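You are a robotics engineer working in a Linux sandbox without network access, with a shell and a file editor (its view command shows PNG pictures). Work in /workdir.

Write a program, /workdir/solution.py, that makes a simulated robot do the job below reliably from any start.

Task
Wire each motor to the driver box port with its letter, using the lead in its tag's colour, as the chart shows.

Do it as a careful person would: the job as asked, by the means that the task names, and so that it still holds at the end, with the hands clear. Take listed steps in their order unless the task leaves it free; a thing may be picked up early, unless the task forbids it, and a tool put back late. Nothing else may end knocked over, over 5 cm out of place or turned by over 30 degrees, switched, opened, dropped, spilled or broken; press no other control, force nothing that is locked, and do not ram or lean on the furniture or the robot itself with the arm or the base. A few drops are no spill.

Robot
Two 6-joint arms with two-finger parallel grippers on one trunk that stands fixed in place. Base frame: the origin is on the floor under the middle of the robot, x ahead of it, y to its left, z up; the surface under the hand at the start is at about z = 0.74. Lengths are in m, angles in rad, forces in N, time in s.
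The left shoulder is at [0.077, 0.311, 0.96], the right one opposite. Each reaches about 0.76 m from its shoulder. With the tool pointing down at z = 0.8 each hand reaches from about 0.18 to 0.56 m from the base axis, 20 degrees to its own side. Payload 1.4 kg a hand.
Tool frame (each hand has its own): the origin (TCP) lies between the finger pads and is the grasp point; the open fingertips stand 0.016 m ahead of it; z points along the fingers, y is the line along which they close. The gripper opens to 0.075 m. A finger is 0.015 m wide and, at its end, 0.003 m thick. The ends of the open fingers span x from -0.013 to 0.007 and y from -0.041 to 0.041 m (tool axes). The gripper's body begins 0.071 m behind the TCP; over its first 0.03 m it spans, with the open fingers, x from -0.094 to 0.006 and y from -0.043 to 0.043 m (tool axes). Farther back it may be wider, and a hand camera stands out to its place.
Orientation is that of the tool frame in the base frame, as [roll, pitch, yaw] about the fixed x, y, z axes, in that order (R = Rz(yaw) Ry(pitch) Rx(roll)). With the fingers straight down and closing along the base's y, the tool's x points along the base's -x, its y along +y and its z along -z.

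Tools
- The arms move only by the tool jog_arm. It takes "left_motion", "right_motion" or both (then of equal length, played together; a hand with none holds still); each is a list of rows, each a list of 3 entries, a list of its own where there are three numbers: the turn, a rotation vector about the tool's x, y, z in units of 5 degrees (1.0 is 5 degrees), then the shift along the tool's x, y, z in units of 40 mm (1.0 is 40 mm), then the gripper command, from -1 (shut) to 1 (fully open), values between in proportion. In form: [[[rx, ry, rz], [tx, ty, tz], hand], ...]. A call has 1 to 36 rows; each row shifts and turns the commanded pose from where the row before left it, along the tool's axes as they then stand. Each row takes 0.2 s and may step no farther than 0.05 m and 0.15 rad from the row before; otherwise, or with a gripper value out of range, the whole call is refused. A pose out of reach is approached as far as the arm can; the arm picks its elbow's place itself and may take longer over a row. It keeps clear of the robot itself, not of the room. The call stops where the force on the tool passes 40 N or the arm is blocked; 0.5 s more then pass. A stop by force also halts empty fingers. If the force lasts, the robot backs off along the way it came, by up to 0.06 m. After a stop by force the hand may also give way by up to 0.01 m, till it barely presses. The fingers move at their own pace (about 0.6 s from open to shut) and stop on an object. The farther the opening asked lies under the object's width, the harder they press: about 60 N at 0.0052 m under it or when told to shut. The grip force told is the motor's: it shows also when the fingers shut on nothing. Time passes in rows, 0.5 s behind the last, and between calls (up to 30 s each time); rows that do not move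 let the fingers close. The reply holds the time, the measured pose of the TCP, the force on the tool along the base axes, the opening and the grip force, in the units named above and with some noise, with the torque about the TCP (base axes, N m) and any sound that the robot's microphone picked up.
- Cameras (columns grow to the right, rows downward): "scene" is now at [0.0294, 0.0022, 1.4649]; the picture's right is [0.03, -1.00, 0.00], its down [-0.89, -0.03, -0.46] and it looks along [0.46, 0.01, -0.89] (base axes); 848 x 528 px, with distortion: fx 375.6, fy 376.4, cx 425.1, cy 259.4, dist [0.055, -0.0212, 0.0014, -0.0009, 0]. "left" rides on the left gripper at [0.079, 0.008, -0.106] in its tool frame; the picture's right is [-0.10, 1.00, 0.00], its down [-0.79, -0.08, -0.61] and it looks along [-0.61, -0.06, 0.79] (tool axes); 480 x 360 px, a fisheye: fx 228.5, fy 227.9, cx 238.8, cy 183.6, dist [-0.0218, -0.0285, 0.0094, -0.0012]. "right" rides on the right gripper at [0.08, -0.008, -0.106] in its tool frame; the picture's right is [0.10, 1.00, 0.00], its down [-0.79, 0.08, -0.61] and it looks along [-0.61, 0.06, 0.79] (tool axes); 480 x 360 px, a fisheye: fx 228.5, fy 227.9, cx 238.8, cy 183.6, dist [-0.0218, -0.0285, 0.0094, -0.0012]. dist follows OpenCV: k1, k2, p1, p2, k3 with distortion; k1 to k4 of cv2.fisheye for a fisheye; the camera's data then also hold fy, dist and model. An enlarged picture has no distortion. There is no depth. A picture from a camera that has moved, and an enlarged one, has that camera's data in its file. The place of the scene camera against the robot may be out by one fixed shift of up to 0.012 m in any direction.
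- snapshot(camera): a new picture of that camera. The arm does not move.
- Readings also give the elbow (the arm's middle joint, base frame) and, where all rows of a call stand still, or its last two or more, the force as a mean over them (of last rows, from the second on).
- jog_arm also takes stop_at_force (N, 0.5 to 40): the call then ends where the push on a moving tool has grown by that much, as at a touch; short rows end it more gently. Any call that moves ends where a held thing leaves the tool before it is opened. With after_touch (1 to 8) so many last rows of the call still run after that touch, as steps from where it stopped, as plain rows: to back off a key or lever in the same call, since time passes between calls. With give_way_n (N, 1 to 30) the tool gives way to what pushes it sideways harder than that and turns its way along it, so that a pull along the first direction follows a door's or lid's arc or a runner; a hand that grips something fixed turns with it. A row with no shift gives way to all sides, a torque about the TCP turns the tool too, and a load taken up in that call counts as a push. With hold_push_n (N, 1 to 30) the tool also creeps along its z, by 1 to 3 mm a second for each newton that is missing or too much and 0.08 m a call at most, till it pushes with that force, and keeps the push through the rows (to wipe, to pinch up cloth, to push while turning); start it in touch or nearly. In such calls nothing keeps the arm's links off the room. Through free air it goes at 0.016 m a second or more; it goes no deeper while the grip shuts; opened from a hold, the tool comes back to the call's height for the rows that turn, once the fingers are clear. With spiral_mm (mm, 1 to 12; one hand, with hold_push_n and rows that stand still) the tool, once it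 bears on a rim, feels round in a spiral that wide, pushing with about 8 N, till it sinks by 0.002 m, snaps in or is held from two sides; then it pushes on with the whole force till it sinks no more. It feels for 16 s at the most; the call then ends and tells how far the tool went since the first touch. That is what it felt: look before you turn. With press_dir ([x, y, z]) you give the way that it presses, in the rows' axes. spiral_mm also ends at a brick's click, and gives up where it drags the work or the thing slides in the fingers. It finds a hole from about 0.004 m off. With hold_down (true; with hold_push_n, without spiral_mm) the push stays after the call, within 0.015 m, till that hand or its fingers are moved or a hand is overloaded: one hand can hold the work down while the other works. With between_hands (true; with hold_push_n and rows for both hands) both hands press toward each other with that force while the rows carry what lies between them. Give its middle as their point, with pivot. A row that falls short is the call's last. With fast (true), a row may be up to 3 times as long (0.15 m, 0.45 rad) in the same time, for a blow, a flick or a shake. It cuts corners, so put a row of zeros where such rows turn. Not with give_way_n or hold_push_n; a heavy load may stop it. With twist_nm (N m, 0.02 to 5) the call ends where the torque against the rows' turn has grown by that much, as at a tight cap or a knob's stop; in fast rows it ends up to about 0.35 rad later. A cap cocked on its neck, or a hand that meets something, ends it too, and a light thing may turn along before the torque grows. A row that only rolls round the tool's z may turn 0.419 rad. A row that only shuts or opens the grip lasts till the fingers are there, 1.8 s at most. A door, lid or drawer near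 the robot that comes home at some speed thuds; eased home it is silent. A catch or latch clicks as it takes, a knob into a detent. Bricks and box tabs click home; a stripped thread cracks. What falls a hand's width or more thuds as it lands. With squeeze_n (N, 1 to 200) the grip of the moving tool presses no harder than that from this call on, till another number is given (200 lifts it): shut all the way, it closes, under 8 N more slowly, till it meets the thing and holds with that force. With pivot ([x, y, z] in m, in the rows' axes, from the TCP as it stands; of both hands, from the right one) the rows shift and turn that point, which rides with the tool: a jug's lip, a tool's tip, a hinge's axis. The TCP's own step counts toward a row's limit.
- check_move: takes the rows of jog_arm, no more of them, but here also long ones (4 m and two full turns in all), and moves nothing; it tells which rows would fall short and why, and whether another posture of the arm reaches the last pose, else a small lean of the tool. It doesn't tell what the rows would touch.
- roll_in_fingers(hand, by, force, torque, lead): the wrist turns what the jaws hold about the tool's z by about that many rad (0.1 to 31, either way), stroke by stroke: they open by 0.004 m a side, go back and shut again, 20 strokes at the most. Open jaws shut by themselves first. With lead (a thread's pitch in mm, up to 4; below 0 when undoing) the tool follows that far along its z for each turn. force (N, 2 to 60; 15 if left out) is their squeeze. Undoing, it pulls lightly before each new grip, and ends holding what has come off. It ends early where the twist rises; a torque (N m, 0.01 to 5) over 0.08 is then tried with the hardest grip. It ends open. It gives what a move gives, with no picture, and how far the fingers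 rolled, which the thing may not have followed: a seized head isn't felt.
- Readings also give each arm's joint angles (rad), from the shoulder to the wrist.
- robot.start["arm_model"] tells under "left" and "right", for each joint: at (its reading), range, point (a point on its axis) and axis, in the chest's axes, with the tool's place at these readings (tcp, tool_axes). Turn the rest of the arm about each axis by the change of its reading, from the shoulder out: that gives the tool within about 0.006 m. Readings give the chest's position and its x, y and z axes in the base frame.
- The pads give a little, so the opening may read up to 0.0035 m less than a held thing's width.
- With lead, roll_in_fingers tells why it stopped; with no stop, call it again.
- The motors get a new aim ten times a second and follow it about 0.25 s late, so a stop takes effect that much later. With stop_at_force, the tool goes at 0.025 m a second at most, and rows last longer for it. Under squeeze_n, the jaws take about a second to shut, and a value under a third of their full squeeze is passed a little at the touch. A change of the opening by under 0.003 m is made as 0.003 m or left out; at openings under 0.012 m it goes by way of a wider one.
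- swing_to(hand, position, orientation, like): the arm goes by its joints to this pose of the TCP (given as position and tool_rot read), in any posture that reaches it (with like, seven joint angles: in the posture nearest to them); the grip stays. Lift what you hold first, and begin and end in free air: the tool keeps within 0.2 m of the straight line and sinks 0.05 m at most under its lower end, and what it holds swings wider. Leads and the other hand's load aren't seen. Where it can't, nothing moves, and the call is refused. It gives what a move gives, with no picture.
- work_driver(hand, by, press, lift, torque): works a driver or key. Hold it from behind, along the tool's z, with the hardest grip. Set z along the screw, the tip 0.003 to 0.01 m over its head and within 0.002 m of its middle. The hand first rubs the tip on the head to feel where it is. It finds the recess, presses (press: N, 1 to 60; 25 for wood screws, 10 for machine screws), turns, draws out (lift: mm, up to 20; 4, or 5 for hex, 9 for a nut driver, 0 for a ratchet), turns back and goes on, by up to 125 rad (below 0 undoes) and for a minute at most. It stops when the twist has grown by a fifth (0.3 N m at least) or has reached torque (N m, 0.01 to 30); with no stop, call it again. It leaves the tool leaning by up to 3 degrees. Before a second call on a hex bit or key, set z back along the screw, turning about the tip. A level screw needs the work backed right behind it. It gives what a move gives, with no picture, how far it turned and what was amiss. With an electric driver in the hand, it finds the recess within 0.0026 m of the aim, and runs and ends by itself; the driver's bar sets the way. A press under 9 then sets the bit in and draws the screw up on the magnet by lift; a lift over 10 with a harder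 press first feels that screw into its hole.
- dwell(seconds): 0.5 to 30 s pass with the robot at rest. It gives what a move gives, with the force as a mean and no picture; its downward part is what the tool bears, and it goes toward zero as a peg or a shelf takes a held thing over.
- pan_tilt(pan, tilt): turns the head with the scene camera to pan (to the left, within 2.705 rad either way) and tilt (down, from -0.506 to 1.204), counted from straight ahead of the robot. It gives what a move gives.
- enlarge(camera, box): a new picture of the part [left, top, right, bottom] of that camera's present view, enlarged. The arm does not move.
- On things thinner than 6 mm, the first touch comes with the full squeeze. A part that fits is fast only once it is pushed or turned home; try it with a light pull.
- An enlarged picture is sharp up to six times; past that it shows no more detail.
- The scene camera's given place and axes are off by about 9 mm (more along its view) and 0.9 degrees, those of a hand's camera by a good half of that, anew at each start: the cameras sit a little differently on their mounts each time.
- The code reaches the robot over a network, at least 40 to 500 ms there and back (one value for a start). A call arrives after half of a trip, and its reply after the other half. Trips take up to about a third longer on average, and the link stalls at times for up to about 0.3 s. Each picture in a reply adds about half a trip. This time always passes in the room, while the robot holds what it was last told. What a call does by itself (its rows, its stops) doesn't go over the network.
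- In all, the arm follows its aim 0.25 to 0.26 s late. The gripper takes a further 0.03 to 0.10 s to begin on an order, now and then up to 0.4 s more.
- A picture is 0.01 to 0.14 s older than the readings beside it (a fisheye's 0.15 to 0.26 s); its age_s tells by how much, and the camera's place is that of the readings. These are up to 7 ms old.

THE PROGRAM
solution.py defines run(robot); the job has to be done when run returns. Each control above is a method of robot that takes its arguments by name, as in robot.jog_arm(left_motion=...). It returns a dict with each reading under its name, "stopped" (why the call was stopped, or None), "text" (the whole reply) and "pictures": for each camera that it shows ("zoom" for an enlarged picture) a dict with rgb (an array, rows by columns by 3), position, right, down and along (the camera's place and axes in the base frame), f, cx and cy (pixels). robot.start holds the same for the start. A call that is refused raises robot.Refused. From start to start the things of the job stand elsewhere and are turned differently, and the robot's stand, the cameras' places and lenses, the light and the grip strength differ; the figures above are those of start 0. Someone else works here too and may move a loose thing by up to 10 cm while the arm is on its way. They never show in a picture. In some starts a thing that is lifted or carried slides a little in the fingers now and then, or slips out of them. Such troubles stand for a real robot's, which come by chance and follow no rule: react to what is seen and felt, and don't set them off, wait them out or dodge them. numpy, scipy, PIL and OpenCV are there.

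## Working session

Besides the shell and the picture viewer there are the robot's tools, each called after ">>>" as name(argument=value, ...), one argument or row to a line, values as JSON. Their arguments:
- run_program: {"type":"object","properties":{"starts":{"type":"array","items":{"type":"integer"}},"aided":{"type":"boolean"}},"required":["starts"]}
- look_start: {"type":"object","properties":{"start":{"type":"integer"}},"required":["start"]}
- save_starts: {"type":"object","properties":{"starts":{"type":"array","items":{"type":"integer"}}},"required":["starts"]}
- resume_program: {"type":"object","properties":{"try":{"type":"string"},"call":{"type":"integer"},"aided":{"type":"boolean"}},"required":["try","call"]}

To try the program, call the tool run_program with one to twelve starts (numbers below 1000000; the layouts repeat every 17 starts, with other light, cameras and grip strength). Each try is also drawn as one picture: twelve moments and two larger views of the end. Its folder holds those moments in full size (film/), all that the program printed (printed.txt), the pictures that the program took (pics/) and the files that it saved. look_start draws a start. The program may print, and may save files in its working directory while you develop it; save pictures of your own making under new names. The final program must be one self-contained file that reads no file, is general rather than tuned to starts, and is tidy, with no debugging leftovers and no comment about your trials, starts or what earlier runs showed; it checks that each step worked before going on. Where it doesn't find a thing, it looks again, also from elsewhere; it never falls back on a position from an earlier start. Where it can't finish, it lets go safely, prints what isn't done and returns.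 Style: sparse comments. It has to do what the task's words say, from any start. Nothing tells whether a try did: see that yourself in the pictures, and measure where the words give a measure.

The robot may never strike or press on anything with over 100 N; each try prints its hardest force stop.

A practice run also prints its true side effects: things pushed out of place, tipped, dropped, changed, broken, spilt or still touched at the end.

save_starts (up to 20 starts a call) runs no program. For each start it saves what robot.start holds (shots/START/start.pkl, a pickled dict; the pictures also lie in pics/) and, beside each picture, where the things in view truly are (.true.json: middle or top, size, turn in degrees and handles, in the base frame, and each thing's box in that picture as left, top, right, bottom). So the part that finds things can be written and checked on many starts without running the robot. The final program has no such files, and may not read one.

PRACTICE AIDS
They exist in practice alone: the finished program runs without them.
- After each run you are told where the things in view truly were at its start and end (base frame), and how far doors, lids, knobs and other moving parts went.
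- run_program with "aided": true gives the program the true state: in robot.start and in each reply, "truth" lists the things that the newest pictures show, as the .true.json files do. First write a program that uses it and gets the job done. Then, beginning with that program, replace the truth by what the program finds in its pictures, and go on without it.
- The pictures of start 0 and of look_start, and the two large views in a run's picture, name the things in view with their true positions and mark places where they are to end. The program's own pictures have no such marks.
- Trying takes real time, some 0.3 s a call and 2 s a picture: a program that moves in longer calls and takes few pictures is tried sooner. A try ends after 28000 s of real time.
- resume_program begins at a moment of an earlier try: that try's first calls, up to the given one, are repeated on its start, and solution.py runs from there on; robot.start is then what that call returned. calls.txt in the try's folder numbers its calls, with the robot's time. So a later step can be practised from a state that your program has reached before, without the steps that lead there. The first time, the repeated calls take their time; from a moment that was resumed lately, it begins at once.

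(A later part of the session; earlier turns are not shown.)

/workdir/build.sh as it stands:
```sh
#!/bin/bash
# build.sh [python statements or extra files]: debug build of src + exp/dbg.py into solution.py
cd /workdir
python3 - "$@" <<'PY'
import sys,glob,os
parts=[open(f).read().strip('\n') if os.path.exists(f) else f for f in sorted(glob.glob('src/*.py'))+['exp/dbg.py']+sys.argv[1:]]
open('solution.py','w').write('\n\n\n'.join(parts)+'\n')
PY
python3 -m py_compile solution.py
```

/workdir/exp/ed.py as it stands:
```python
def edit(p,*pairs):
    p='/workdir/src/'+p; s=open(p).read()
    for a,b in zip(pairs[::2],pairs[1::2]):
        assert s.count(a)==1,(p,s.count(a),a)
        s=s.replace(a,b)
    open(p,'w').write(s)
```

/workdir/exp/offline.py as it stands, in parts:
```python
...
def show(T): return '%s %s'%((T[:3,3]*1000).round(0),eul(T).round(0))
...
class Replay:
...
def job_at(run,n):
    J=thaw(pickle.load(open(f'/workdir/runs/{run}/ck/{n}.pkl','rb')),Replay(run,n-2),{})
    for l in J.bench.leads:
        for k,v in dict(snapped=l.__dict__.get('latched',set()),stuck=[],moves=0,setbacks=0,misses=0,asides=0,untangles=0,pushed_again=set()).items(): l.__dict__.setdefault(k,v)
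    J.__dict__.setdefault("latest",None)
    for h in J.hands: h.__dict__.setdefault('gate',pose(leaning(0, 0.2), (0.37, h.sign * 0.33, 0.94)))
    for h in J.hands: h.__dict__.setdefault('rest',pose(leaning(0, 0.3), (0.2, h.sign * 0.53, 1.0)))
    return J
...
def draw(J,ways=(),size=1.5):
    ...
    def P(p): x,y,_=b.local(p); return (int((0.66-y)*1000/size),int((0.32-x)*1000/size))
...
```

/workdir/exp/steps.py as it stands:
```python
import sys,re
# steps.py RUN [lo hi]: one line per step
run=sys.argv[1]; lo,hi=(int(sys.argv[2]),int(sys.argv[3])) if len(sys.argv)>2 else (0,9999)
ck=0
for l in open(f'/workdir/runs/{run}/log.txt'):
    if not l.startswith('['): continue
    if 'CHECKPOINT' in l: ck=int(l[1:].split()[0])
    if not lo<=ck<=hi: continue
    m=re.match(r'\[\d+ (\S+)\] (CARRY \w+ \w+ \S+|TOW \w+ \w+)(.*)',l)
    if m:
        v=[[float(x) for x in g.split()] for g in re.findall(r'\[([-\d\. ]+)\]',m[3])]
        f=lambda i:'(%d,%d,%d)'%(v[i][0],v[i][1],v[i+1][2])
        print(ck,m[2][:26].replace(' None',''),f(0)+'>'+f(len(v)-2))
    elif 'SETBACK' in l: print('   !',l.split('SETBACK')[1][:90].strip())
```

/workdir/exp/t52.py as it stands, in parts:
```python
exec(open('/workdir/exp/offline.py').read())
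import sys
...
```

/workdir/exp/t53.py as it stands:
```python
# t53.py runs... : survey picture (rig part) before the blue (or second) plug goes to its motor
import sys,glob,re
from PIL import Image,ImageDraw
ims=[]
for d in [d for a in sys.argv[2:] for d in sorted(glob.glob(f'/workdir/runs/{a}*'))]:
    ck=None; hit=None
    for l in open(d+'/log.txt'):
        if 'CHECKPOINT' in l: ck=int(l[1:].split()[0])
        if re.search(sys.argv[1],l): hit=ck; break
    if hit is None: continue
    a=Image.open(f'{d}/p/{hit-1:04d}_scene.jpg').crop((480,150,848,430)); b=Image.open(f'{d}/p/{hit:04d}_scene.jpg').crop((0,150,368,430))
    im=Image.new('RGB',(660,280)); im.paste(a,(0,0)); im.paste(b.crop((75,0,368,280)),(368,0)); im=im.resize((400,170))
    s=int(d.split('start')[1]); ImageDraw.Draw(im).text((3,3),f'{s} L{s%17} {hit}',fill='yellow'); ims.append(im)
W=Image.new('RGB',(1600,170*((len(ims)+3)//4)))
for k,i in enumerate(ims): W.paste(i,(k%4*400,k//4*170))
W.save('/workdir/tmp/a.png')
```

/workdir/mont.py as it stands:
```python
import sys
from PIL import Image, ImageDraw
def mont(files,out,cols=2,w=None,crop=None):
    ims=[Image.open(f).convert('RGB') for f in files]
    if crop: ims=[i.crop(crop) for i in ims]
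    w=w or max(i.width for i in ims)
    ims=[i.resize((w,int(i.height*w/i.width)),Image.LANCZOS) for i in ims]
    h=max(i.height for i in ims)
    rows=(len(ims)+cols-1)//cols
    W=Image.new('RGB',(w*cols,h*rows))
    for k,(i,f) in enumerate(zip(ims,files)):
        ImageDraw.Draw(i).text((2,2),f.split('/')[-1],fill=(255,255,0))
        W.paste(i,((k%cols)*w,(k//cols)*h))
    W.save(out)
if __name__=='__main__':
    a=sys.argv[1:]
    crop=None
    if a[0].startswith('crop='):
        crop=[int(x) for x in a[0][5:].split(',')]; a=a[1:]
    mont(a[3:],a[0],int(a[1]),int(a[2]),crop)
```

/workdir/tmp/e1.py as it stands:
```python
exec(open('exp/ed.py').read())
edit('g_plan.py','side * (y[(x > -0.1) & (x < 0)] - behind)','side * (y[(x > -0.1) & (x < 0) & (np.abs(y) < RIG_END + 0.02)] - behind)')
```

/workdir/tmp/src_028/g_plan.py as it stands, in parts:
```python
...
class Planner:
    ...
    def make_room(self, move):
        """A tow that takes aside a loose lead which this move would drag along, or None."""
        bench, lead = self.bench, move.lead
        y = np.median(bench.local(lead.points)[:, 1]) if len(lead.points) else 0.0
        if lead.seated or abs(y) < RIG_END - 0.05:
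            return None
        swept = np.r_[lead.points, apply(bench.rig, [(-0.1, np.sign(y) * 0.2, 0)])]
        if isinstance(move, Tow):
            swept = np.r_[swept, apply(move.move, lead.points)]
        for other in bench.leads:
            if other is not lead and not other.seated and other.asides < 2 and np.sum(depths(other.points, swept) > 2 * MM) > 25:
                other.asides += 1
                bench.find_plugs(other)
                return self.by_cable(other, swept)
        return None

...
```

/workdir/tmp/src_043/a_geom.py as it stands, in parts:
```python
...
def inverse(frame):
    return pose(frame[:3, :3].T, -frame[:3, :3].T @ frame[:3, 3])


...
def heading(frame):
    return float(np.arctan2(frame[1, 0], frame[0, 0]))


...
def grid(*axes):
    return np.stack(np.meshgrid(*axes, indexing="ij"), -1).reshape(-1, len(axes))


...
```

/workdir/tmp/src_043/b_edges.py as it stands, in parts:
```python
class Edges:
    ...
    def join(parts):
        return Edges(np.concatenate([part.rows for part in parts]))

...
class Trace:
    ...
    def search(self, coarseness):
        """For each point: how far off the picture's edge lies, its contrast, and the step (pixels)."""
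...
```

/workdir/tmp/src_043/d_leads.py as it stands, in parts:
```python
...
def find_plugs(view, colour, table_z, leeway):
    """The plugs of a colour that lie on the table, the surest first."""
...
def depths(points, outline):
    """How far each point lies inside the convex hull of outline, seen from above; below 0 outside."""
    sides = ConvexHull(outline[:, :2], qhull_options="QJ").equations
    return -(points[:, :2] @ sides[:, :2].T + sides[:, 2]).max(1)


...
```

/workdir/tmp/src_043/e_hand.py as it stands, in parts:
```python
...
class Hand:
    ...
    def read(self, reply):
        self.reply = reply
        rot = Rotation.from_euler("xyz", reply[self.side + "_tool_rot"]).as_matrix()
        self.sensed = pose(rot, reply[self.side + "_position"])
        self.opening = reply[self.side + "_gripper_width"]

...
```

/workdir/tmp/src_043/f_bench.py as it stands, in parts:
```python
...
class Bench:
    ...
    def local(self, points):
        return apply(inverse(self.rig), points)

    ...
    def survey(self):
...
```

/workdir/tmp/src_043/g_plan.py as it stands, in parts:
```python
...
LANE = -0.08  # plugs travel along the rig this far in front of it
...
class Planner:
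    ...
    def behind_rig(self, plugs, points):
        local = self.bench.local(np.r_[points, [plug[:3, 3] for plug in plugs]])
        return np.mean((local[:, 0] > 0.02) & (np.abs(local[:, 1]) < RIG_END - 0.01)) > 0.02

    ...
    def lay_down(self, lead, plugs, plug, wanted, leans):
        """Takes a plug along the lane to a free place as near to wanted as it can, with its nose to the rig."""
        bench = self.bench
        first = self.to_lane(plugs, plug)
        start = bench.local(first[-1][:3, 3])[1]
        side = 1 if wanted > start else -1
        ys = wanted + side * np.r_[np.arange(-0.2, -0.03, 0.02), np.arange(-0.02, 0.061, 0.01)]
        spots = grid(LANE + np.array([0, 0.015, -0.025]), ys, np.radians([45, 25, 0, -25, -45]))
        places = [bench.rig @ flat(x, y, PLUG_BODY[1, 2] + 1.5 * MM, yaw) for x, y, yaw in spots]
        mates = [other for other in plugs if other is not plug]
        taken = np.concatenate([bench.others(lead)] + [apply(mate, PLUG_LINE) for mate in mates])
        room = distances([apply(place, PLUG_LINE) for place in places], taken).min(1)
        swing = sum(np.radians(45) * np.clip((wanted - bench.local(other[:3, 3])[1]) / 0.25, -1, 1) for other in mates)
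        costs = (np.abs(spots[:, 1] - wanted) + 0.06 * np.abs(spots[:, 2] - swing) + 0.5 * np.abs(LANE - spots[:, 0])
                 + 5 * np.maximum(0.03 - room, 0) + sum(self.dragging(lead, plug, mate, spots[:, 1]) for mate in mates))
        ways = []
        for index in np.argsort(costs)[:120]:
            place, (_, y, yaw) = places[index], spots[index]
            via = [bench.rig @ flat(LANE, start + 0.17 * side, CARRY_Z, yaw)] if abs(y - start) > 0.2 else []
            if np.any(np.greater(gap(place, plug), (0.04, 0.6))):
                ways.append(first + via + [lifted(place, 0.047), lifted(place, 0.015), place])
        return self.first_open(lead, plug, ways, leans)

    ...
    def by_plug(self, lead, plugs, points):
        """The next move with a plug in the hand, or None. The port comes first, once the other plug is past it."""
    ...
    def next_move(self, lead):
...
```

View /workdir/tmp/a.png

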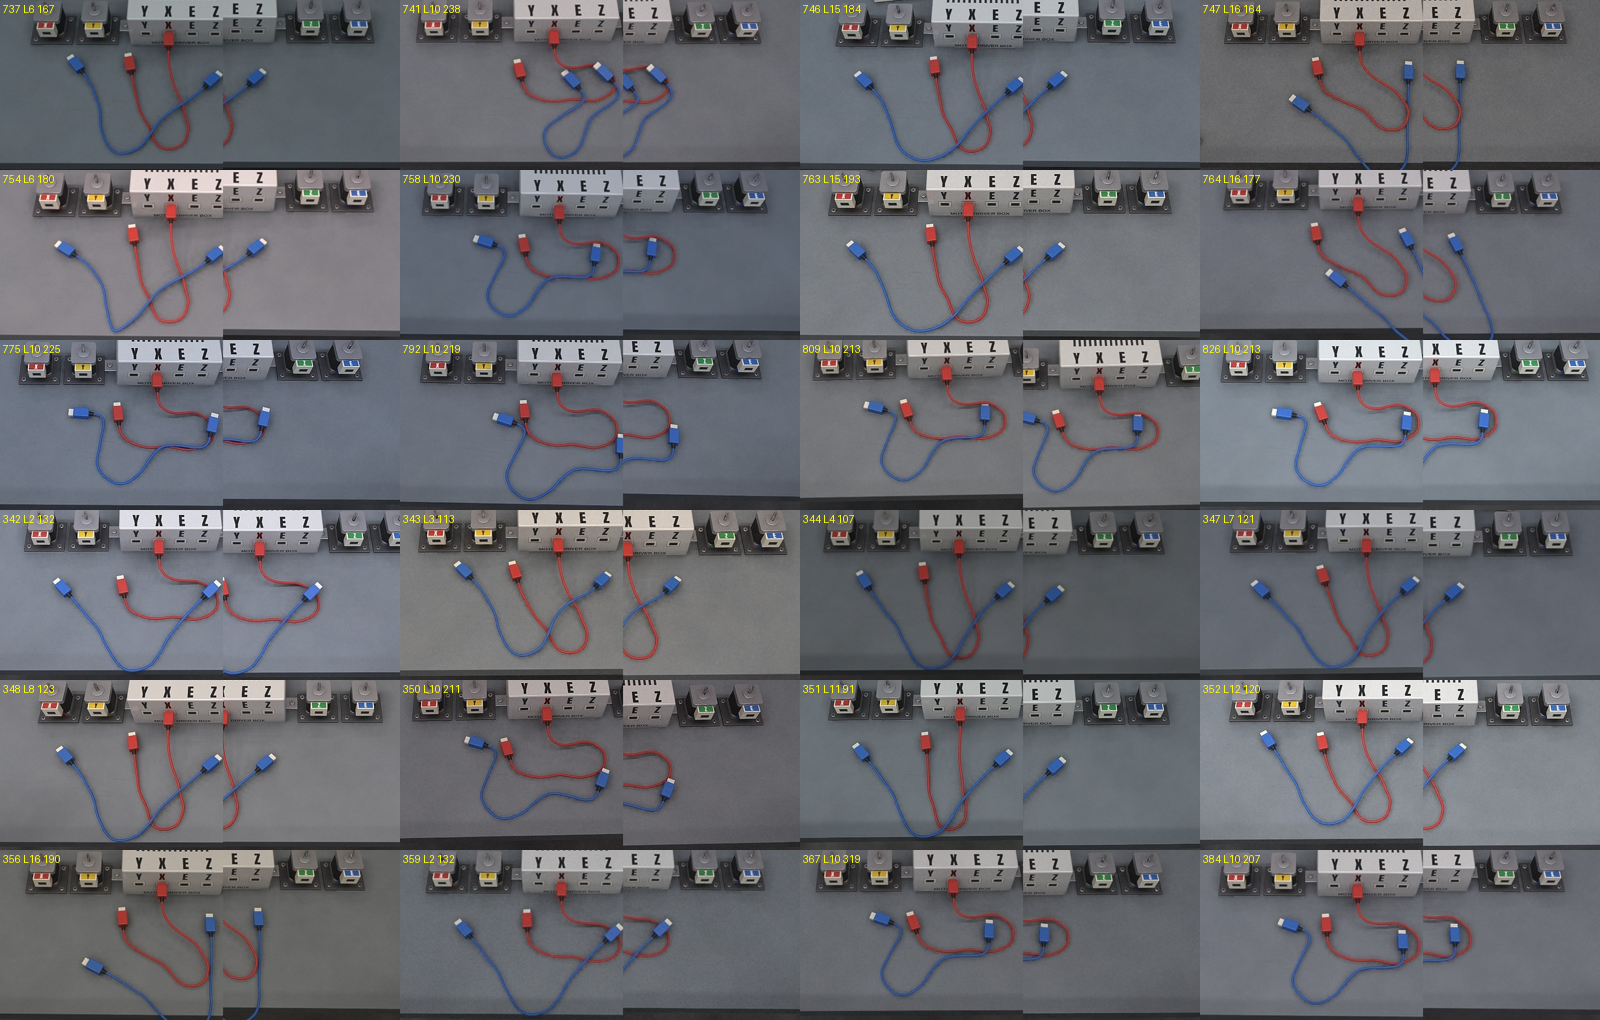

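```bash
cd /workdir && python3 - <<'EOF'
exec(open('exp/ed.py').read())
edit('g_plan.py',
'''grid(LANE + np.array([0, 0.015, -0.025]), ys,''','''grid(LANE + np.array([0, 0.015, -0.025, -0.05]), ys,''',
'''        ways = []
        for index in np.argsort(costs)[:120]:''','''        for other in bench.leads:
            if other is not lead and other.seated and other.in_sight:  # its bend stands off the table, like a snare
                costs += 4 * np.clip(depths(np.array(places)[:, :3, 3], other.points) + 0.005, 0, 0.02)
        ways = []
        for index in np.argsort(costs)[:120]:''')
EOF
cat > exp/t54.py <<'EOF'
# t54.py runs: lay-downs as they were chosen then, and as src chooses them now
exec(open('/workdir/exp/offline.py').read())
import sys,re
from multiprocessing import Pool
note=lambda *a:None
def one(a):
    run,n,col,old=a
    J=job_at(run,n); b=J.bench; b.survey(); lead=[l for l in b.leads if l.colour==col][0]
    m=J.planner.next_move(lead)
    if not isinstance(m,Carry): return run,n,col,old,None
    p=inverse(b.rig)@m.way[-1]
    return run,n,col,old,(round(p[0,3]*1000),round(p[1,3]*1000),round(np.degrees(heading(p))),m.hand.side[0])
todo=[]
for d in [d for a in sys.argv[1:] for d in sorted(glob.glob(f'/workdir/runs/{a}*'))]:
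    for l in open(d+'/log.txt'):
        if 'CHECKPOINT' in l: ck=int(l[1:].split()[0])
        m=re.search(r'CARRY (\w+) (\w+) None(.*)',l)
        if m:
            v=[[float(x) for x in g.split()] for g in re.findall(r'\[([-\d\. ]+)\]',m[3])]
            todo.append((d.split('/')[-1],ck,m[1],(round(v[-2][0]),round(v[-2][1]),round(v[-1][2]),m[2][0])))
R=Pool(8).map(one,todo); same=0
for run,n,col,old,new in R:
    if new and np.abs(np.subtract(old[:3],new[:3])).max()<12: same+=1
    else: print(run,'L%d'%(int(run.split('start')[1])%17),n,col,old,new)
print(same,'of',len(R),'same')
EOF
nproc; time python3 exp/t54.py 044 033
```

```text
2
044_start741 L10 170 blue (-65, -56, -45, 'l') (-130, -76, -45, 'l')
044_start741 L10 204 blue (-80, -66, -45, 'l') (-130, -66, -45, 'l')
044_start741 L10 221 blue (-80, -9, 45, 'r') (-105, 101, 25, 'l')
044_start747 L16 112 blue (-80, 178, -25, 'l') (-148, 406, -70, 'l')
044_start747 L16 129 yellow (-180, 294, -72, 'l') None
044_start758 L10 60 red (-80, 66, 45, 'r') None
044_start758 L10 160 blue (-80, -26, -45, 'l') (-130, -66, -45, 'l')
044_start758 L10 177 blue (-65, -66, -45, 'r') (-130, -76, -45, 'r')
044_start758 L10 213 blue (-80, -46, -45, 'l') (-130, -66, -45, 'l')
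044_start764 L16 110 yellow (-152, 436, -70, 'l') None
044_start775 L10 172 blue (-80, -46, -45, 'l') (-130, -66, -45, 'l')
044_start775 L10 207 blue (-80, -66, -45, 'l') (-130, -66, -45, 'l')
044_start792 L10 46 red (-80, 66, 45, 'r') None
044_start792 L10 170 blue (-80, -26, -45, 'l') (-130, -76, -45, 'l')
044_start792 L10 187 blue (-105, -106, -25, 'r') (-130, -86, -45, 'r')
044_start809 L10 155 blue (-80, -46, -45, 'l') (-130, -66, -45, 'l')
044_start809 L10 194 blue (-80, -46, -45, 'l') (-80, -116, -25, 'l')
044_start826 L10 157 blue (-80, -46, -45, 'l') (-130, -66, -45, 'l')
044_start826 L10 196 blue (-80, -56, -45, 'l') (-130, -66, -45, 'l')
033_start342 L2 115 blue (-80, -66, -45, 'l') (-130, -66, -45, 'l')
033_start350 L10 162 blue (-80, -26, -45, 'l') (-130, -66, -45, 'l')
033_start350 L10 179 blue (-105, -96, -45, 'r') (-130, -86, -45, 'r')
033_start356 L16 116 yellow (-150, 436, -68, 'l') None
033_start359 L2 115 blue (-80, -66, -45, 'l') (-130, -66, -45, 'l')
033_start367 L10 168 blue (-80, -6, -45, 'l') (-130, -56, -45, 'l')
033_start367 L10 185 blue (-80, -56, -45, 'r') (-130, -66, -45, 'r')
033_start367 L10 216 blue (-80, -46, -45, 'r') (-130, -66, -45, 'r')
033_start367 L10 247 blue (-80, -26, -45, 'l') (-130, -66, -45, 'l')
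033_start367 L10 265 blue (-105, -56, -25, 'r') (-130, -66, -45, 'r')
033_start367 L10 300 blue (-80, -46, -45, 'r') (-130, -66, -45, 'r')
033_start384 L10 172 blue (-80, -66, -45, 'l') (-130, -76, -45, 'l')
49 of 80 same
real	1m55.968s
user	3m41.573s
sys	0m6.084s
```

```bash
cd /workdir; cat > exp/seq.py <<'EOF'
import glob,re,sys
for d in [d for a in sys.argv[1:] for d in sorted(glob.glob(f'/workdir/runs/{a}*/log.txt'))]:
    s=int(re.search(r'start(\d+)',d)[1]); out=[]
    for l in open(d):
        m=re.search(r'(TOW|CARRY) (\w+) \w+ (\S+)',l)
        if m: out.append(m[2][0]+('t' if m[1]=='TOW' else 'l' if m[3]=='None' else 'P'))
        elif 'SETBACK' in l and out: out[-1]+='!'
        elif 'draw out' in l: out[-1]+='d'
    print(s,'L%d'%(s%17),' '.join(out))
EOF
./build.sh "LIMIT=1300"
```

```text
(no output)
```

>>> run_program(
  starts=[843,860,877,894,911,928,945,962,733,750,767,784],
  aided=true,
)

```text
start 843: the program ran to its end; ended at 748 s after 485 calls; force stops 0; side effects: none; picture: runs/045_start843/film.png
truly, at the start (base frame, m): red lead middle [0.567, -0.348, 0.743]; red plug middle [0.663, -0.306, 0.746], turned -119.0 degrees; red plug middle [0.633, -0.358, 0.746], turned -119.0 degrees; yellow lead middle [0.41, 0.277, 0.743]; yellow plug middle [0.493, 0.341, 0.746], turned -70.0 degrees; yellow plug middle [0.514, 0.284, 0.746], turned -70.0 degrees; green lead middle [0.464, -0.456, 0.743]; green plug middle [0.522, -0.541, 0.746], turned -129.0 degrees; green plug middle [0.56, -0.494, 0.746], turned -129.0 degrees; blue lead middle [0.511, 0.161, 0.744]; blue plug middle [0.563, 0.072, 0.746], turned -88.0 degrees; blue plug middle [0.561, 0.132, 0.746], turned -88.0 degrees
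truly, at the end (base frame, m): red lead middle [0.368, 0.005, 0.759]; red plug middle [0.447, 0.12, 0.776], turned -90.0 degrees; red plug middle [0.447, -0.081, 0.776], turned -90.0 degrees; yellow lead middle [0.35, 0.0, 0.759]; yellow plug middle [0.447, 0.042, 0.776], turned -90.0 degrees; yellow plug middle [0.447, -0.043, 0.776], turned -90.0 degrees; green lead middle [0.35, -0.201, 0.759]; green plug middle [0.447, -0.242, 0.776], turned -90.0 degrees; green plug middle [0.446, -0.157, 0.776], turned -90.0 degrees; blue lead middle [0.376, -0.199, 0.759]; blue plug middle [0.447, -0.32, 0.776], turned -90.0 degrees; blue plug middle [0.447, -0.119, 0.776], turned -90.0 degrees

start 860: the program ran to its end; ended at 598 s after 479 calls; force stops 0; side effects: none; picture: runs/045_start860/film.png
truly, at the start (base frame, m): red lead middle [0.567, -0.348, 0.743]; red plug middle [0.663, -0.306, 0.746], turned -119.0 degrees; red plug middle [0.633, -0.358, 0.746], turned -119.0 degrees; yellow lead middle [0.41, 0.277, 0.743]; yellow plug middle [0.493, 0.341, 0.746], turned -70.0 degrees; yellow plug middle [0.514, 0.284, 0.746], turned -70.0 degrees; green lead middle [0.464, -0.456, 0.743]; green plug middle [0.522, -0.541, 0.746], turned -129.0 degrees; green plug middle [0.56, -0.494, 0.746], turned -129.0 degrees; blue lead middle [0.511, 0.161, 0.744]; blue plug middle [0.563, 0.072, 0.746], turned -88.0 degrees; blue plug middle [0.561, 0.132, 0.746], turned -88.0 degrees
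truly, at the end (base frame, m): red lead middle [0.368, 0.005, 0.759]; red plug middle [0.447, 0.12, 0.776], turned -90.0 degrees; red plug middle [0.447, -0.081, 0.776], turned -90.0 degrees; yellow lead middle [0.35, 0.001, 0.759]; yellow plug middle [0.447, 0.042, 0.775], turned -90.0 degrees; yellow plug middle [0.447, -0.043, 0.776], turned -90.0 degrees; green lead middle [0.35, -0.201, 0.759]; green plug middle [0.447, -0.242, 0.776], turned -90.0 degrees; green plug middle [0.446, -0.157, 0.776], turned -89.0 degrees; blue lead middle [0.376, -0.199, 0.76]; blue plug middle [0.447, -0.32, 0.776], turned -90.0 degrees; blue plug middle [0.447, -0.119, 0.776], turned -90.0 degrees

start 877: the program ran to its end; ended at 709 s after 482 calls; force stops 0; side effects: none; picture: runs/045_start877/film.png
truly, at the start (base frame, m): red lead middle [0.567, -0.348, 0.743]; red plug middle [0.663, -0.306, 0.746], turned -119.0 degrees; red plug middle [0.633, -0.358, 0.746], turned -119.0 degrees; yellow lead middle [0.41, 0.277, 0.743]; yellow plug middle [0.493, 0.341, 0.746], turned -70.0 degrees; yellow plug middle [0.514, 0.284, 0.746], turned -70.0 degrees; green lead middle [0.464, -0.456, 0.743]; green plug middle [0.522, -0.541, 0.746], turned -129.0 degrees; green plug middle [0.56, -0.494, 0.746], turned -129.0 degrees; blue lead middle [0.511, 0.161, 0.744]; blue plug middle [0.563, 0.072, 0.746], turned -88.0 degrees; blue plug middle [0.561, 0.132, 0.746], turned -88.0 degrees
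truly, at the end (base frame, m): red lead middle [0.368, 0.005, 0.759]; red plug middle [0.447, 0.12, 0.776], turned -90.0 degrees; red plug middle [0.447, -0.081, 0.776], turned -90.0 degrees; yellow lead middle [0.35, 0.0, 0.759]; yellow plug middle [0.447, 0.042, 0.776], turned -90.0 degrees; yellow plug middle [0.447, -0.043, 0.776], turned -90.0 degrees; green lead middle [0.35, -0.201, 0.759]; green plug middle [0.447, -0.242, 0.776], turned -89.0 degrees; green plug middle [0.447, -0.157, 0.776], turned -90.0 degrees; blue lead middle [0.376, -0.2, 0.76]; blue plug middle [0.447, -0.32, 0.776], turned -90.0 degrees; blue plug middle [0.447, -0.119, 0.776], turned -89.0 degrees

start 894: the program ran to its end; ended at 655 s after 440 calls; force stops 0; side effects: none; picture: runs/045_start894/film.png
truly, at the start (base frame, m): red lead middle [0.567, -0.348, 0.743]; red plug middle [0.663, -0.306, 0.746], turned -119.0 degrees; red plug middle [0.633, -0.358, 0.746], turned -119.0 degrees; yellow lead middle [0.41, 0.277, 0.743]; yellow plug middle [0.493, 0.341, 0.746], turned -70.0 degrees; yellow plug middle [0.514, 0.284, 0.746], turned -70.0 degrees; green lead middle [0.464, -0.456, 0.743]; green plug middle [0.522, -0.541, 0.746], turned -129.0 degrees; green plug middle [0.56, -0.494, 0.746], turned -129.0 degrees; blue lead middle [0.511, 0.161, 0.744]; blue plug middle [0.563, 0.072, 0.746], turned -88.0 degrees; blue plug middle [0.561, 0.132, 0.746], turned -88.0 degrees
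truly, at the end (base frame, m): red lead middle [0.368, 0.005, 0.759]; red plug middle [0.447, 0.12, 0.776], turned -90.0 degrees; red plug middle [0.447, -0.081, 0.776], turned -90.0 degrees; yellow lead middle [0.35, 0.001, 0.759]; yellow plug middle [0.447, 0.042, 0.776], turned -90.0 degrees; yellow plug middle [0.447, -0.043, 0.776], turned -90.0 degrees; green lead middle [0.35, -0.201, 0.759]; green plug middle [0.447, -0.242, 0.776], turned -90.0 degrees; green plug middle [0.447, -0.157, 0.776], turned -90.0 degrees; blue lead middle [0.376, -0.199, 0.76]; blue plug middle [0.447, -0.32, 0.776], turned -90.0 degrees; blue plug middle [0.447, -0.119, 0.776], turned -90.0 degrees

start 911: the program ran to its end; ended at 630 s after 496 calls; force stops 0; side effects: none; picture: runs/045_start911/film.png
truly, at the start (base frame, m): red lead middle [0.567, -0.348, 0.743]; red plug middle [0.663, -0.306, 0.746], turned -119.0 degrees; red plug middle [0.633, -0.358, 0.746], turned -119.0 degrees; yellow lead middle [0.41, 0.277, 0.743]; yellow plug middle [0.493, 0.341, 0.746], turned -70.0 degrees; yellow plug middle [0.514, 0.284, 0.746], turned -70.0 degrees; green lead middle [0.464, -0.456, 0.743]; green plug middle [0.522, -0.541, 0.746], turned -129.0 degrees; green plug middle [0.56, -0.494, 0.746], turned -129.0 degrees; blue lead middle [0.511, 0.161, 0.744]; blue plug middle [0.563, 0.072, 0.746], turned -88.0 degrees; blue plug middle [0.561, 0.132, 0.746], turned -88.0 degrees
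truly, at the end (base frame, m): red lead middle [0.368, 0.005, 0.759]; red plug middle [0.447, 0.12, 0.776], turned -90.0 degrees; red plug middle [0.447, -0.081, 0.776], turned -90.0 degrees; yellow lead middle [0.35, 0.002, 0.759]; yellow plug middle [0.447, 0.042, 0.776], turned -90.0 degrees; yellow plug middle [0.447, -0.043, 0.776], turned -90.0 degrees; green lead middle [0.35, -0.201, 0.758]; green plug middle [0.447, -0.242, 0.776], turned -90.0 degrees; green plug middle [0.447, -0.157, 0.776], turned -90.0 degrees; blue lead middle [0.376, -0.199, 0.76]; blue plug middle [0.447, -0.32, 0.776], turned -90.0 degrees; blue plug middle [0.447, -0.119, 0.776], turned -90.0 degrees

start 928: the program ran to its end; ended at 724 s after 490 calls; force stops 0; side effects: none; picture: runs/045_start928/film.png
truly, at the start (base frame, m): red lead middle [0.567, -0.348, 0.743]; red plug middle [0.663, -0.306, 0.746], turned -119.0 degrees; red plug middle [0.633, -0.358, 0.746], turned -119.0 degrees; yellow lead middle [0.41, 0.277, 0.743]; yellow plug middle [0.493, 0.341, 0.746], turned -70.0 degrees; yellow plug middle [0.514, 0.284, 0.746], turned -70.0 degrees; green lead middle [0.464, -0.456, 0.743]; green plug middle [0.522, -0.541, 0.746], turned -129.0 degrees; green plug middle [0.56, -0.494, 0.746], turned -129.0 degrees; blue lead middle [0.511, 0.161, 0.744]; blue plug middle [0.563, 0.072, 0.746], turned -88.0 degrees; blue plug middle [0.561, 0.132, 0.746], turned -88.0 degrees
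truly, at the end (base frame, m): red lead middle [0.368, 0.005, 0.759]; red plug middle [0.447, 0.12, 0.776], turned -90.0 degrees; red plug middle [0.447, -0.081, 0.776], turned -90.0 degrees; yellow lead middle [0.35, 0.0, 0.759]; yellow plug middle [0.447, 0.042, 0.776], turned -90.0 degrees; yellow plug middle [0.447, -0.043, 0.776], turned -90.0 degrees; green lead middle [0.35, -0.2, 0.759]; green plug middle [0.447, -0.242, 0.776], turned -90.0 degrees; green plug middle [0.447, -0.157, 0.776], turned -90.0 degrees; blue lead middle [0.376, -0.2, 0.76]; blue plug middle [0.447, -0.32, 0.776], turned -90.0 degrees; blue plug middle [0.447, -0.119, 0.776], turned -89.0 degrees

start 945: the program ran to its end; ended at 681 s after 476 calls; force stops 0; side effects: none; picture: runs/045_start945/film.png
truly, at the start (base frame, m): red lead middle [0.567, -0.348, 0.743]; red plug middle [0.663, -0.306, 0.746], turned -119.0 degrees; red plug middle [0.633, -0.358, 0.746], turned -119.0 degrees; yellow lead middle [0.41, 0.277, 0.743]; yellow plug middle [0.493, 0.341, 0.746], turned -70.0 degrees; yellow plug middle [0.514, 0.284, 0.746], turned -70.0 degrees; green lead middle [0.464, -0.456, 0.743]; green plug middle [0.522, -0.541, 0.746], turned -129.0 degrees; green plug middle [0.56, -0.494, 0.746], turned -129.0 degrees; blue lead middle [0.511, 0.161, 0.744]; blue plug middle [0.563, 0.072, 0.746], turned -88.0 degrees; blue plug middle [0.561, 0.132, 0.746], turned -88.0 degrees
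truly, at the end (base frame, m): red lead middle [0.368, 0.005, 0.759]; red plug middle [0.447, 0.12, 0.776], turned -90.0 degrees; red plug middle [0.447, -0.081, 0.776], turned -90.0 degrees; yellow lead middle [0.35, 0.0, 0.759]; yellow plug middle [0.447, 0.042, 0.776], turned -90.0 degrees; yellow plug middle [0.447, -0.043, 0.776], turned -90.0 degrees; green lead middle [0.35, -0.201, 0.759]; green plug middle [0.447, -0.242, 0.776], turned -90.0 degrees; green plug middle [0.447, -0.157, 0.776], turned -90.0 degrees; blue lead middle [0.376, -0.199, 0.76]; blue plug middle [0.447, -0.32, 0.776], turned -90.0 degrees; blue plug middle [0.447, -0.119, 0.776], turned -90.0 degrees

start 962: the program ran to its end; ended at 579 s after 435 calls; force stops 0; side effects: none; picture: runs/045_start962/film.png
truly, at the start (base frame, m): red lead middle [0.567, -0.348, 0.743]; red plug middle [0.663, -0.306, 0.746], turned -119.0 degrees; red plug middle [0.633, -0.358, 0.746], turned -119.0 degrees; yellow lead middle [0.41, 0.277, 0.743]; yellow plug middle [0.493, 0.341, 0.746], turned -70.0 degrees; yellow plug middle [0.514, 0.284, 0.746], turned -70.0 degrees; green lead middle [0.464, -0.456, 0.743]; green plug middle [0.522, -0.541, 0.746], turned -129.0 degrees; green plug middle [0.56, -0.494, 0.746], turned -129.0 degrees; blue lead middle [0.511, 0.161, 0.744]; blue plug middle [0.563, 0.072, 0.746], turned -88.0 degrees; blue plug middle [0.561, 0.132, 0.746], turned -88.0 degrees
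truly, at the end (base frame, m): red lead middle [0.368, 0.005, 0.759]; red plug middle [0.447, 0.12, 0.776], turned -90.0 degrees; red plug middle [0.447, -0.081, 0.776], turned -90.0 degrees; yellow lead middle [0.35, 0.001, 0.759]; yellow plug middle [0.447, 0.042, 0.776], turned -90.0 degrees; yellow plug middle [0.447, -0.043, 0.776], turned -90.0 degrees; green lead middle [0.35, -0.201, 0.759]; green plug middle [0.447, -0.242, 0.776], turned -90.0 degrees; green plug middle [0.447, -0.157, 0.776], turned -90.0 degrees; blue lead middle [0.377, -0.199, 0.76]; blue plug middle [0.447, -0.32, 0.776], turned -90.0 degrees; blue plug middle [0.447, -0.119, 0.776], turned -90.0 degrees

start 733: the program ran to its end; ended at 499 s after 422 calls; force stops 0; side effects: none; picture: runs/045_start733/film.png
truly, at the start (base frame, m): red lead middle [0.566, -0.311, 0.743]; red plug middle [0.669, -0.287, 0.746], turned -127.0 degrees; red plug middle [0.632, -0.335, 0.746], turned -127.0 degrees; yellow lead middle [0.421, 0.391, 0.743]; yellow plug middle [0.522, 0.414, 0.746], turned -94.0 degrees; yellow plug middle [0.518, 0.354, 0.746], turned -94.0 degrees; green lead middle [0.365, -0.513, 0.743]; green plug middle [0.463, -0.478, 0.746], turned -53.0 degrees; green plug middle [0.427, -0.43, 0.746], turned -53.0 degrees; blue lead middle [0.398, 0.274, 0.743]; blue plug middle [0.497, 0.245, 0.746], turned -89.0 degrees; blue plug middle [0.497, 0.305, 0.746], turned -89.0 degrees
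truly, at the end (base frame, m): red lead middle [0.367, 0.056, 0.759]; red plug middle [0.447, 0.17, 0.776], turned -90.0 degrees; red plug middle [0.447, -0.031, 0.776], turned -92.0 degrees; yellow lead middle [0.35, 0.049, 0.759]; yellow plug middle [0.447, 0.092, 0.776], turned -90.0 degrees; yellow plug middle [0.447, 0.007, 0.776], turned -90.0 degrees; green lead middle [0.35, -0.148, 0.759]; green plug middle [0.447, -0.192, 0.776], turned -90.0 degrees; green plug middle [0.447, -0.107, 0.776], turned -90.0 degrees; blue lead middle [0.362, -0.169, 0.759]; blue plug middle [0.447, -0.27, 0.776], turned -91.0 degrees; blue plug middle [0.447, -0.069, 0.776], turned -90.0 degrees

start 750: the program ran to its end; ended at 608 s after 408 calls; force stops 0; side effects: none; picture: runs/045_start750/film.png
truly, at the start (base frame, m): red lead middle [0.566, -0.311, 0.743]; red plug middle [0.669, -0.287, 0.746], turned -127.0 degrees; red plug middle [0.632, -0.335, 0.746], turned -127.0 degrees; yellow lead middle [0.421, 0.391, 0.743]; yellow plug middle [0.522, 0.414, 0.746], turned -94.0 degrees; yellow plug middle [0.518, 0.354, 0.746], turned -94.0 degrees; green lead middle [0.365, -0.513, 0.743]; green plug middle [0.463, -0.478, 0.746], turned -53.0 degrees; green plug middle [0.427, -0.43, 0.746], turned -53.0 degrees; blue lead middle [0.398, 0.274, 0.743]; blue plug middle [0.497, 0.245, 0.746], turned -89.0 degrees; blue plug middle [0.497, 0.305, 0.746], turned -89.0 degrees
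truly, at the end (base frame, m): red lead middle [0.367, 0.055, 0.759]; red plug middle [0.447, 0.17, 0.776], turned -90.0 degrees; red plug middle [0.447, -0.031, 0.776], turned -90.0 degrees; yellow lead middle [0.35, 0.049, 0.759]; yellow plug middle [0.447, 0.092, 0.776], turned -90.0 degrees; yellow plug middle [0.447, 0.007, 0.776], turned -90.0 degrees; green lead middle [0.35, -0.15, 0.759]; green plug middle [0.447, -0.192, 0.776], turned -90.0 degrees; green plug middle [0.447, -0.107, 0.776], turned -90.0 degrees; blue lead middle [0.362, -0.17, 0.759]; blue plug middle [0.447, -0.27, 0.776], turned -90.0 degrees; blue plug middle [0.447, -0.069, 0.776], turned -90.0 degrees

start 767: the program ran to its end; ended at 504 s after 439 calls; force stops 0; side effects: none; picture: runs/045_start767/film.png
truly, at the start (base frame, m): red lead middle [0.566, -0.311, 0.743]; red plug middle [0.669, -0.287, 0.746], turned -127.0 degrees; red plug middle [0.632, -0.335, 0.746], turned -127.0 degrees; yellow lead middle [0.421, 0.391, 0.743]; yellow plug middle [0.522, 0.414, 0.746], turned -94.0 degrees; yellow plug middle [0.518, 0.354, 0.746], turned -94.0 degrees; green lead middle [0.365, -0.513, 0.743]; green plug middle [0.463, -0.478, 0.746], turned -53.0 degrees; green plug middle [0.427, -0.43, 0.746], turned -53.0 degrees; blue lead middle [0.398, 0.274, 0.743]; blue plug middle [0.497, 0.245, 0.746], turned -89.0 degrees; blue plug middle [0.497, 0.305, 0.746], turned -89.0 degrees
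truly, at the end (base frame, m): red lead middle [0.367, 0.055, 0.759]; red plug middle [0.447, 0.17, 0.776], turned -90.0 degrees; red plug middle [0.447, -0.031, 0.776], turned -90.0 degrees; yellow lead middle [0.35, 0.05, 0.759]; yellow plug middle [0.447, 0.092, 0.776], turned -90.0 degrees; yellow plug middle [0.447, 0.007, 0.776], turned -90.0 degrees; green lead middle [0.35, -0.148, 0.759]; green plug middle [0.447, -0.192, 0.776], turned -91.0 degrees; green plug middle [0.447, -0.107, 0.776], turned -90.0 degrees; blue lead middle [0.362, -0.17, 0.759]; blue plug middle [0.447, -0.27, 0.776], turned -90.0 degrees; blue plug middle [0.447, -0.069, 0.776], turned -90.0 degrees

start 784: the program ran to its end; ended at 1135 s after 867 calls; force stops 0; side effects: none; picture: runs/045_start784/film.png
truly, at the start (base frame, m): red lead middle [0.566, -0.311, 0.743]; red plug middle [0.632, -0.335, 0.746], turned -127.0 degrees; yellow lead middle [0.421, 0.391, 0.743]; yellow plug middle [0.522, 0.414, 0.746], turned -94.0 degrees; yellow plug middle [0.518, 0.354, 0.746], turned -94.0 degrees; green lead middle [0.365, -0.513, 0.743]; green plug middle [0.463, -0.478, 0.746], turned -53.0 degrees; green plug middle [0.427, -0.43, 0.746], turned -53.0 degrees; blue lead middle [0.398, 0.274, 0.743]; blue plug middle [0.497, 0.245, 0.746], turned -89.0 degrees; blue plug middle [0.497, 0.305, 0.746], turned -89.0 degrees
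truly, at the end (base frame, m): red lead middle [0.371, 0.05, 0.758]; red plug middle [0.447, 0.17, 0.775], turned -90.0 degrees; red plug middle [0.447, -0.031, 0.776], turned -91.0 degrees; yellow lead middle [0.35, 0.046, 0.759]; yellow plug middle [0.447, 0.092, 0.776], turned -90.0 degrees; yellow plug middle [0.447, 0.007, 0.776], turned -90.0 degrees; green lead middle [0.355, -0.169, 0.756]; green plug middle [0.447, -0.192, 0.776], turned -90.0 degrees; green plug middle [0.447, -0.107, 0.776], turned -90.0 degrees; blue lead middle [0.303, -0.318, 0.745]; blue plug middle [0.41, -0.292, 0.746], turned -56.0 degrees; blue plug middle [0.326, -0.202, 0.747], turned -24.0 degrees
Trying again: the fingers missed the blue cable
Trying again: the blue lead is out of sight or reach
Trying again: the blue lead is out of sight or reach
Trying again: the blue lead is out of sight or reach
Not done: motor E is not wired to port E with the blue lead.
```

```bash
cd /workdir; cp tmp/final_034.py solution.py; python3 exp/seq.py 045; python3 exp/t53.py "CARRY blue \w+ -0.019" 045
```

```text
733 L2 rt gt rt rl rt rP bl bP bP rP rP yP yP gP gP
750 L2 rt rt rt rl rP bl bP bP rP yP yP gP gP
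767 L2 rt gt rt rl rt rP bl bP bP bP rP yP yP gP gP
784 L2 rt rt rl rP bt yt bt bt yt bt bt bt bt bt bt bt bt bt bt bt bt bt rP bt rP yP yP gP gP bt bt bt bt bt bt bt bt! bt!!!
843 L10 gt rt rt rt rt rl rP yt bt bt bt bl bt bP bP rP yP yP gP gP
860 L10 gt rt rt rt rl rP yt bt bt bl bt bld bP bP rP yP yP gP gP
877 L10 gt rt rt rt rl rt rP yt bt bt bl bt bP bP rP yP yP gP gP
894 L10 gt rt rt rl rt rP yt bt yt bl bP bP rP yP yP gP gP
911 L10 gt rt rt rl rt rP yt bt bt bl bt bl bP bP rP yP yP gP gP
928 L10 gt rt rt rt rl rP yt bt bl bt bld bP bP rP yP yP gP gP
945 L10 gt rt rt rl rt rP yt bt bt bt bl bt bP bP rP yP yP gP gP
962 L10 gt rt rt rl rt rP yt bt bl bP bP rP yP yP gP gP
```

View /workdir/tmp/a.png

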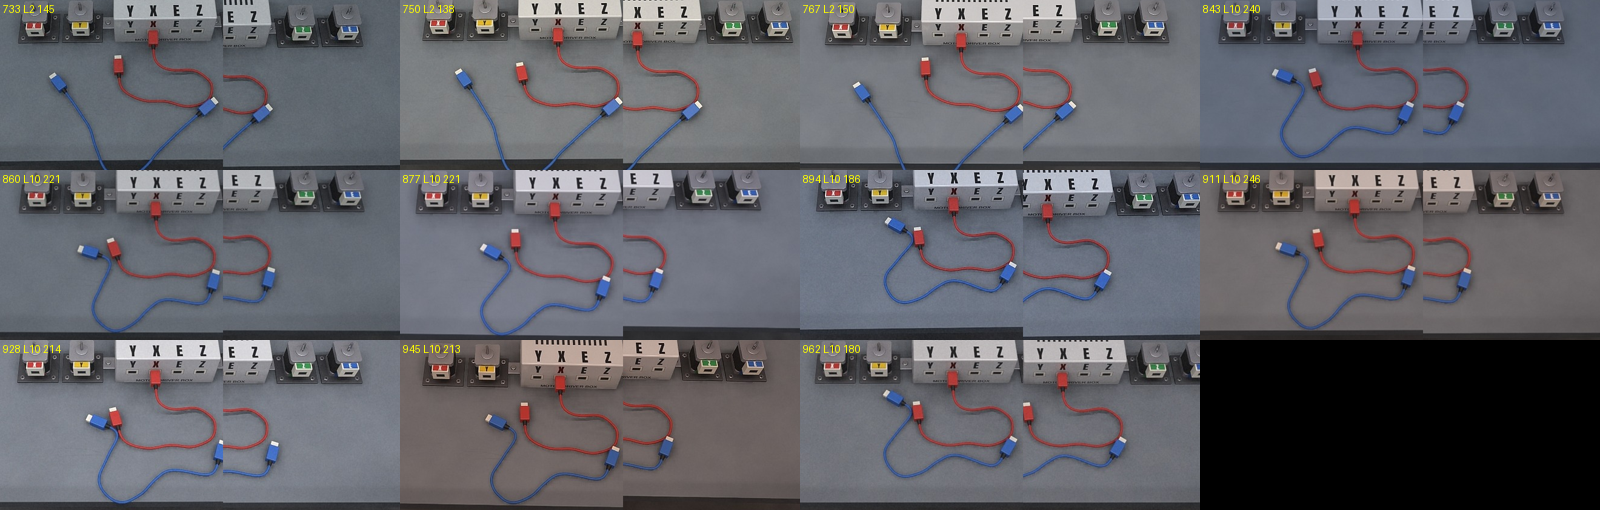

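```bash
cd /workdir; sed -n '/^\[1[0-9][0-9] /p' runs/045_start784/log.txt | grep -v "short \|offset\| rig \|near \|held\|place" | cut -c1-150 | head -40; head -3 runs/045_start784/log.txt; python3 exp/steps.py 045_start784 | head -12
```

```text
[106 143s] CHECKPOINT 106 
[106 143s] plug blue [ 37.1 294.9   6.4] [ 1.  -0.   1.5] 0.90 0.96
[106 143s] plug blue [ 36.5 354.9   6.4] [ 0.6 -0.1  1.2] 0.96 0.93
[107 143s] TOW blue left [-124.3  342.9   16. ] [-180.    15.  -139.1] [-136.1  357.5   60.8] [ 169.6    5.  -145.3] [-162.4  374.8   19. ] [ 180.    
[109 151s]  cable [-1.3  0.9  2. ]
[113 159s]  gripped 0.0033 [-1.3  1.7  0.8] [-0.5 -0.3  0.2] 16.1
[119 166s] CHECKPOINT 119 
[119 166s] plug blue [ -4.7 368.8   6.3] [  0.2   0.4 -12.2] 0.93 0.93
[119 166s] plug blue [ -5.1 303.    6.3] [ 0.3  0.1 -9.5] 0.90 0.94
[121 166s] plug yellow [ 62.4 464.3   6.5] [ 0.   0.4 -3.9] 0.95 0.96
[121 166s] plug yellow [ 58.2 404.4   6.5] [ 0.3  0.5 -3.7] 0.94 0.96
[122 166s] TOW yellow left [-93.2 467.8  16. ] [-180.   15. -153.] [-86.3 494.8  59.6] [ 171.     3.7 -164.5] [-112.3  565.8   59.6] [171.    3.7 179.
[124 176s]  cable [-0.4 -1.3  2. ]
[128 184s]  gripped 0.0026 [-1.5  1.1  1.4] [-0.4 -0.3  0.1] 27.5
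[134 191s] CHECKPOINT 134 
[134 191s] plug blue [ -4.6 368.8   6.3] [  0.    0.4 -12.2] 0.94 0.93
[134 191s] plug blue [ -4.9 303.    6.3] [ 0.3  0.1 -9.7] 0.90 0.93
[135 191s] TOW blue left [-164.4  374.8   16. ] [-180.   15. -136.] [-144.8  393.4   61.4] [ 167.9    7.  -146.9] [-139.1  417.6   19. ] [-180.    15.
[137 198s]  cable [0.5 2.3 2. ]
[141 207s]  gripped 0.0026 [-1.8  0.7  1. ] [-0.5 -0.3  0.3] 23.7
[147 214s] CHECKPOINT 147 
[147 214s] plug blue [ -3.  307.2   6.3] [  0.    0.6 -24.2] 1.00 0.93
[147 214s] plug blue [ 12.4 380.3   6.3] [ -0.1   0.5 -23.8] 1.00 0.92
[148 214s] TOW blue left [-141.7  417.4   16. ] [-180.    15.  -149.2] [-131.1  437.6   61.3] [ 167.9    6.9 -159.5] [-132.9  466.2   19. ] [-180.    
[150 222s]  cable [-1.7 -1.   2. ]
[154 229s]  gripped 0.0026 [-2.3  1.3  1.3] [-0.5 -0.3 -0. ] 22.5
[160 236s] CHECKPOINT 160 
[160 236s] plug blue [-22.9 328.1   6.3] [  0.1  -0.5 -39.5] 0.98 0.93
[160 236s] plug blue [ 10.7 402.2   6.3] [ -0.   -0.4 -35.1] 0.99 0.91
[162 236s] plug yellow [ -3.9 447.6   6.4] [ -0.   -1.1 -31.3] 0.96 0.94
[162 236s] plug yellow [ 25.2 517.2   6.4] [  0.1  -1.2 -31.3] 0.98 0.94
[162 236s] plug yellow [ -3.9 447.6   6.4] [ -0.   -1.1 -31.3] 0.96 0.94
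[162 236s] plug yellow [ 25.2 517.2   6.4] [  0.1  -1.2 -31.3] 0.98 0.94
[163 236s] TOW yellow left [-121.5  573.5   16. ] [-180.    15.  -160.1] [-116.   598.4   60.4] [ 168.4    6.3 -170.2] [-161.1  591.6   60.4] [ 168.4 
[165 248s]  cable [ 2.4 -3.4  2. ]
[169 256s]  gripped 0.003 [-2.3 -0.   1.1] [ 0.  -0.3  0. ] 24.3
[175 264s] CHECKPOINT 175 
[175 264s] plug blue [ 10.6 402.2   6.3] [ -0.1  -0.4 -34.8] 0.98 0.93
[175 264s] plug blue [-22.9 328.1   6.3] [  0.2  -0.5 -39.6] 0.98 0.93
[181 264s] TOW blue left [-133.1  467.5   16. ] [-180.    15.  -164.2] [-139.2  442.5   61.1] [ 168.4    6.4 -157.6] [-158.3  424.7   19. ] [-180.    
[5 8s] rig [464.2 -48.  755. ] [ 0.1 -1.  -0.4] 0.86 1004 ('Y', 'X', 'E', 'Z') ('X', 'Y', 'Z', 'E') ('red', 'yellow', 'green', 'blue')
[8 12s]  wide rig 0.66 374
[9 12s]  rig 0.82 173 moved at socket [0.3 0.4 0.1]
17 TOW red right (57,-308,164)>(-102,-366,165)
31 TOW red right (-118,-312,-126)>(-208,-312,-127)
49 CARRY red right (-66,-263,-35)>(-80,66,45)
66 CARRY red right 0.019 (-27,-141,-59)>(-58,19,0)
106 TOW blue left (-124,342,-139)>(-162,374,-147)
119 TOW yellow left (-93,467,-153)>(-117,570,-179)
134 TOW blue left (-164,374,-136)>(-139,417,-153)
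147 TOW blue left (-141,417,-149)>(-132,466,-164)
160 TOW yellow left (-121,573,-160)>(-190,576,-145)
175 TOW blue left (-133,467,-164)>(-158,424,-146)
193 TOW blue left (-165,417,-130)>(-140,460,-147)
206 TOW blue left (-139,459,-145)>(-205,347,-105)
```

```bash
cd /workdir && cat > exp/t55.py <<'EOF'
exec(open('/workdir/exp/offline.py').read())
import sys
run,col,n=sys.argv[1],sys.argv[2],int(sys.argv[3])
J=job_at(run,n); b=J.bench; P=J.planner; note=lambda *a:None
b.survey(); lead=[l for l in b.leads if l.colour==col][0]; b.find_plugs(lead)
print([show(inverse(b.rig)@p) for p in lead.plugs],'behind',P.behind_rig(lead.plugs,lead.points),len(lead.points))
print('chart',b.local(np.c_[b.chart.data,np.full(len(b.chart.data),.74)]).min(0),b.local(np.c_[b.chart.data,np.full(len(b.chart.data),.74)]).max(0))
m=P.by_plug(lead,lead.plugs,lead.points); print(m and (m.hand.side,show(inverse(b.rig)@m.way[-1])))
Image.fromarray(draw(J)).save('/workdir/tmp/b.png')
EOF
python3 exp/t55.py 045_start784 blue 106; python3 mont.py tmp/a.png 3 600 runs/045_start784/p/0105_scene.jpg runs/045_start784/p/0106_scene.jpg tmp/b.png
```

```text
['[ 36. 355.   6.] [0. 0. 1.]', '[ 37. 295.   6.] [0. 0. 5.]'] behind True 3156
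chart [ 0.2082 -0.0866  0.    ] [0.3326 0.3484 0.    ]
None
```

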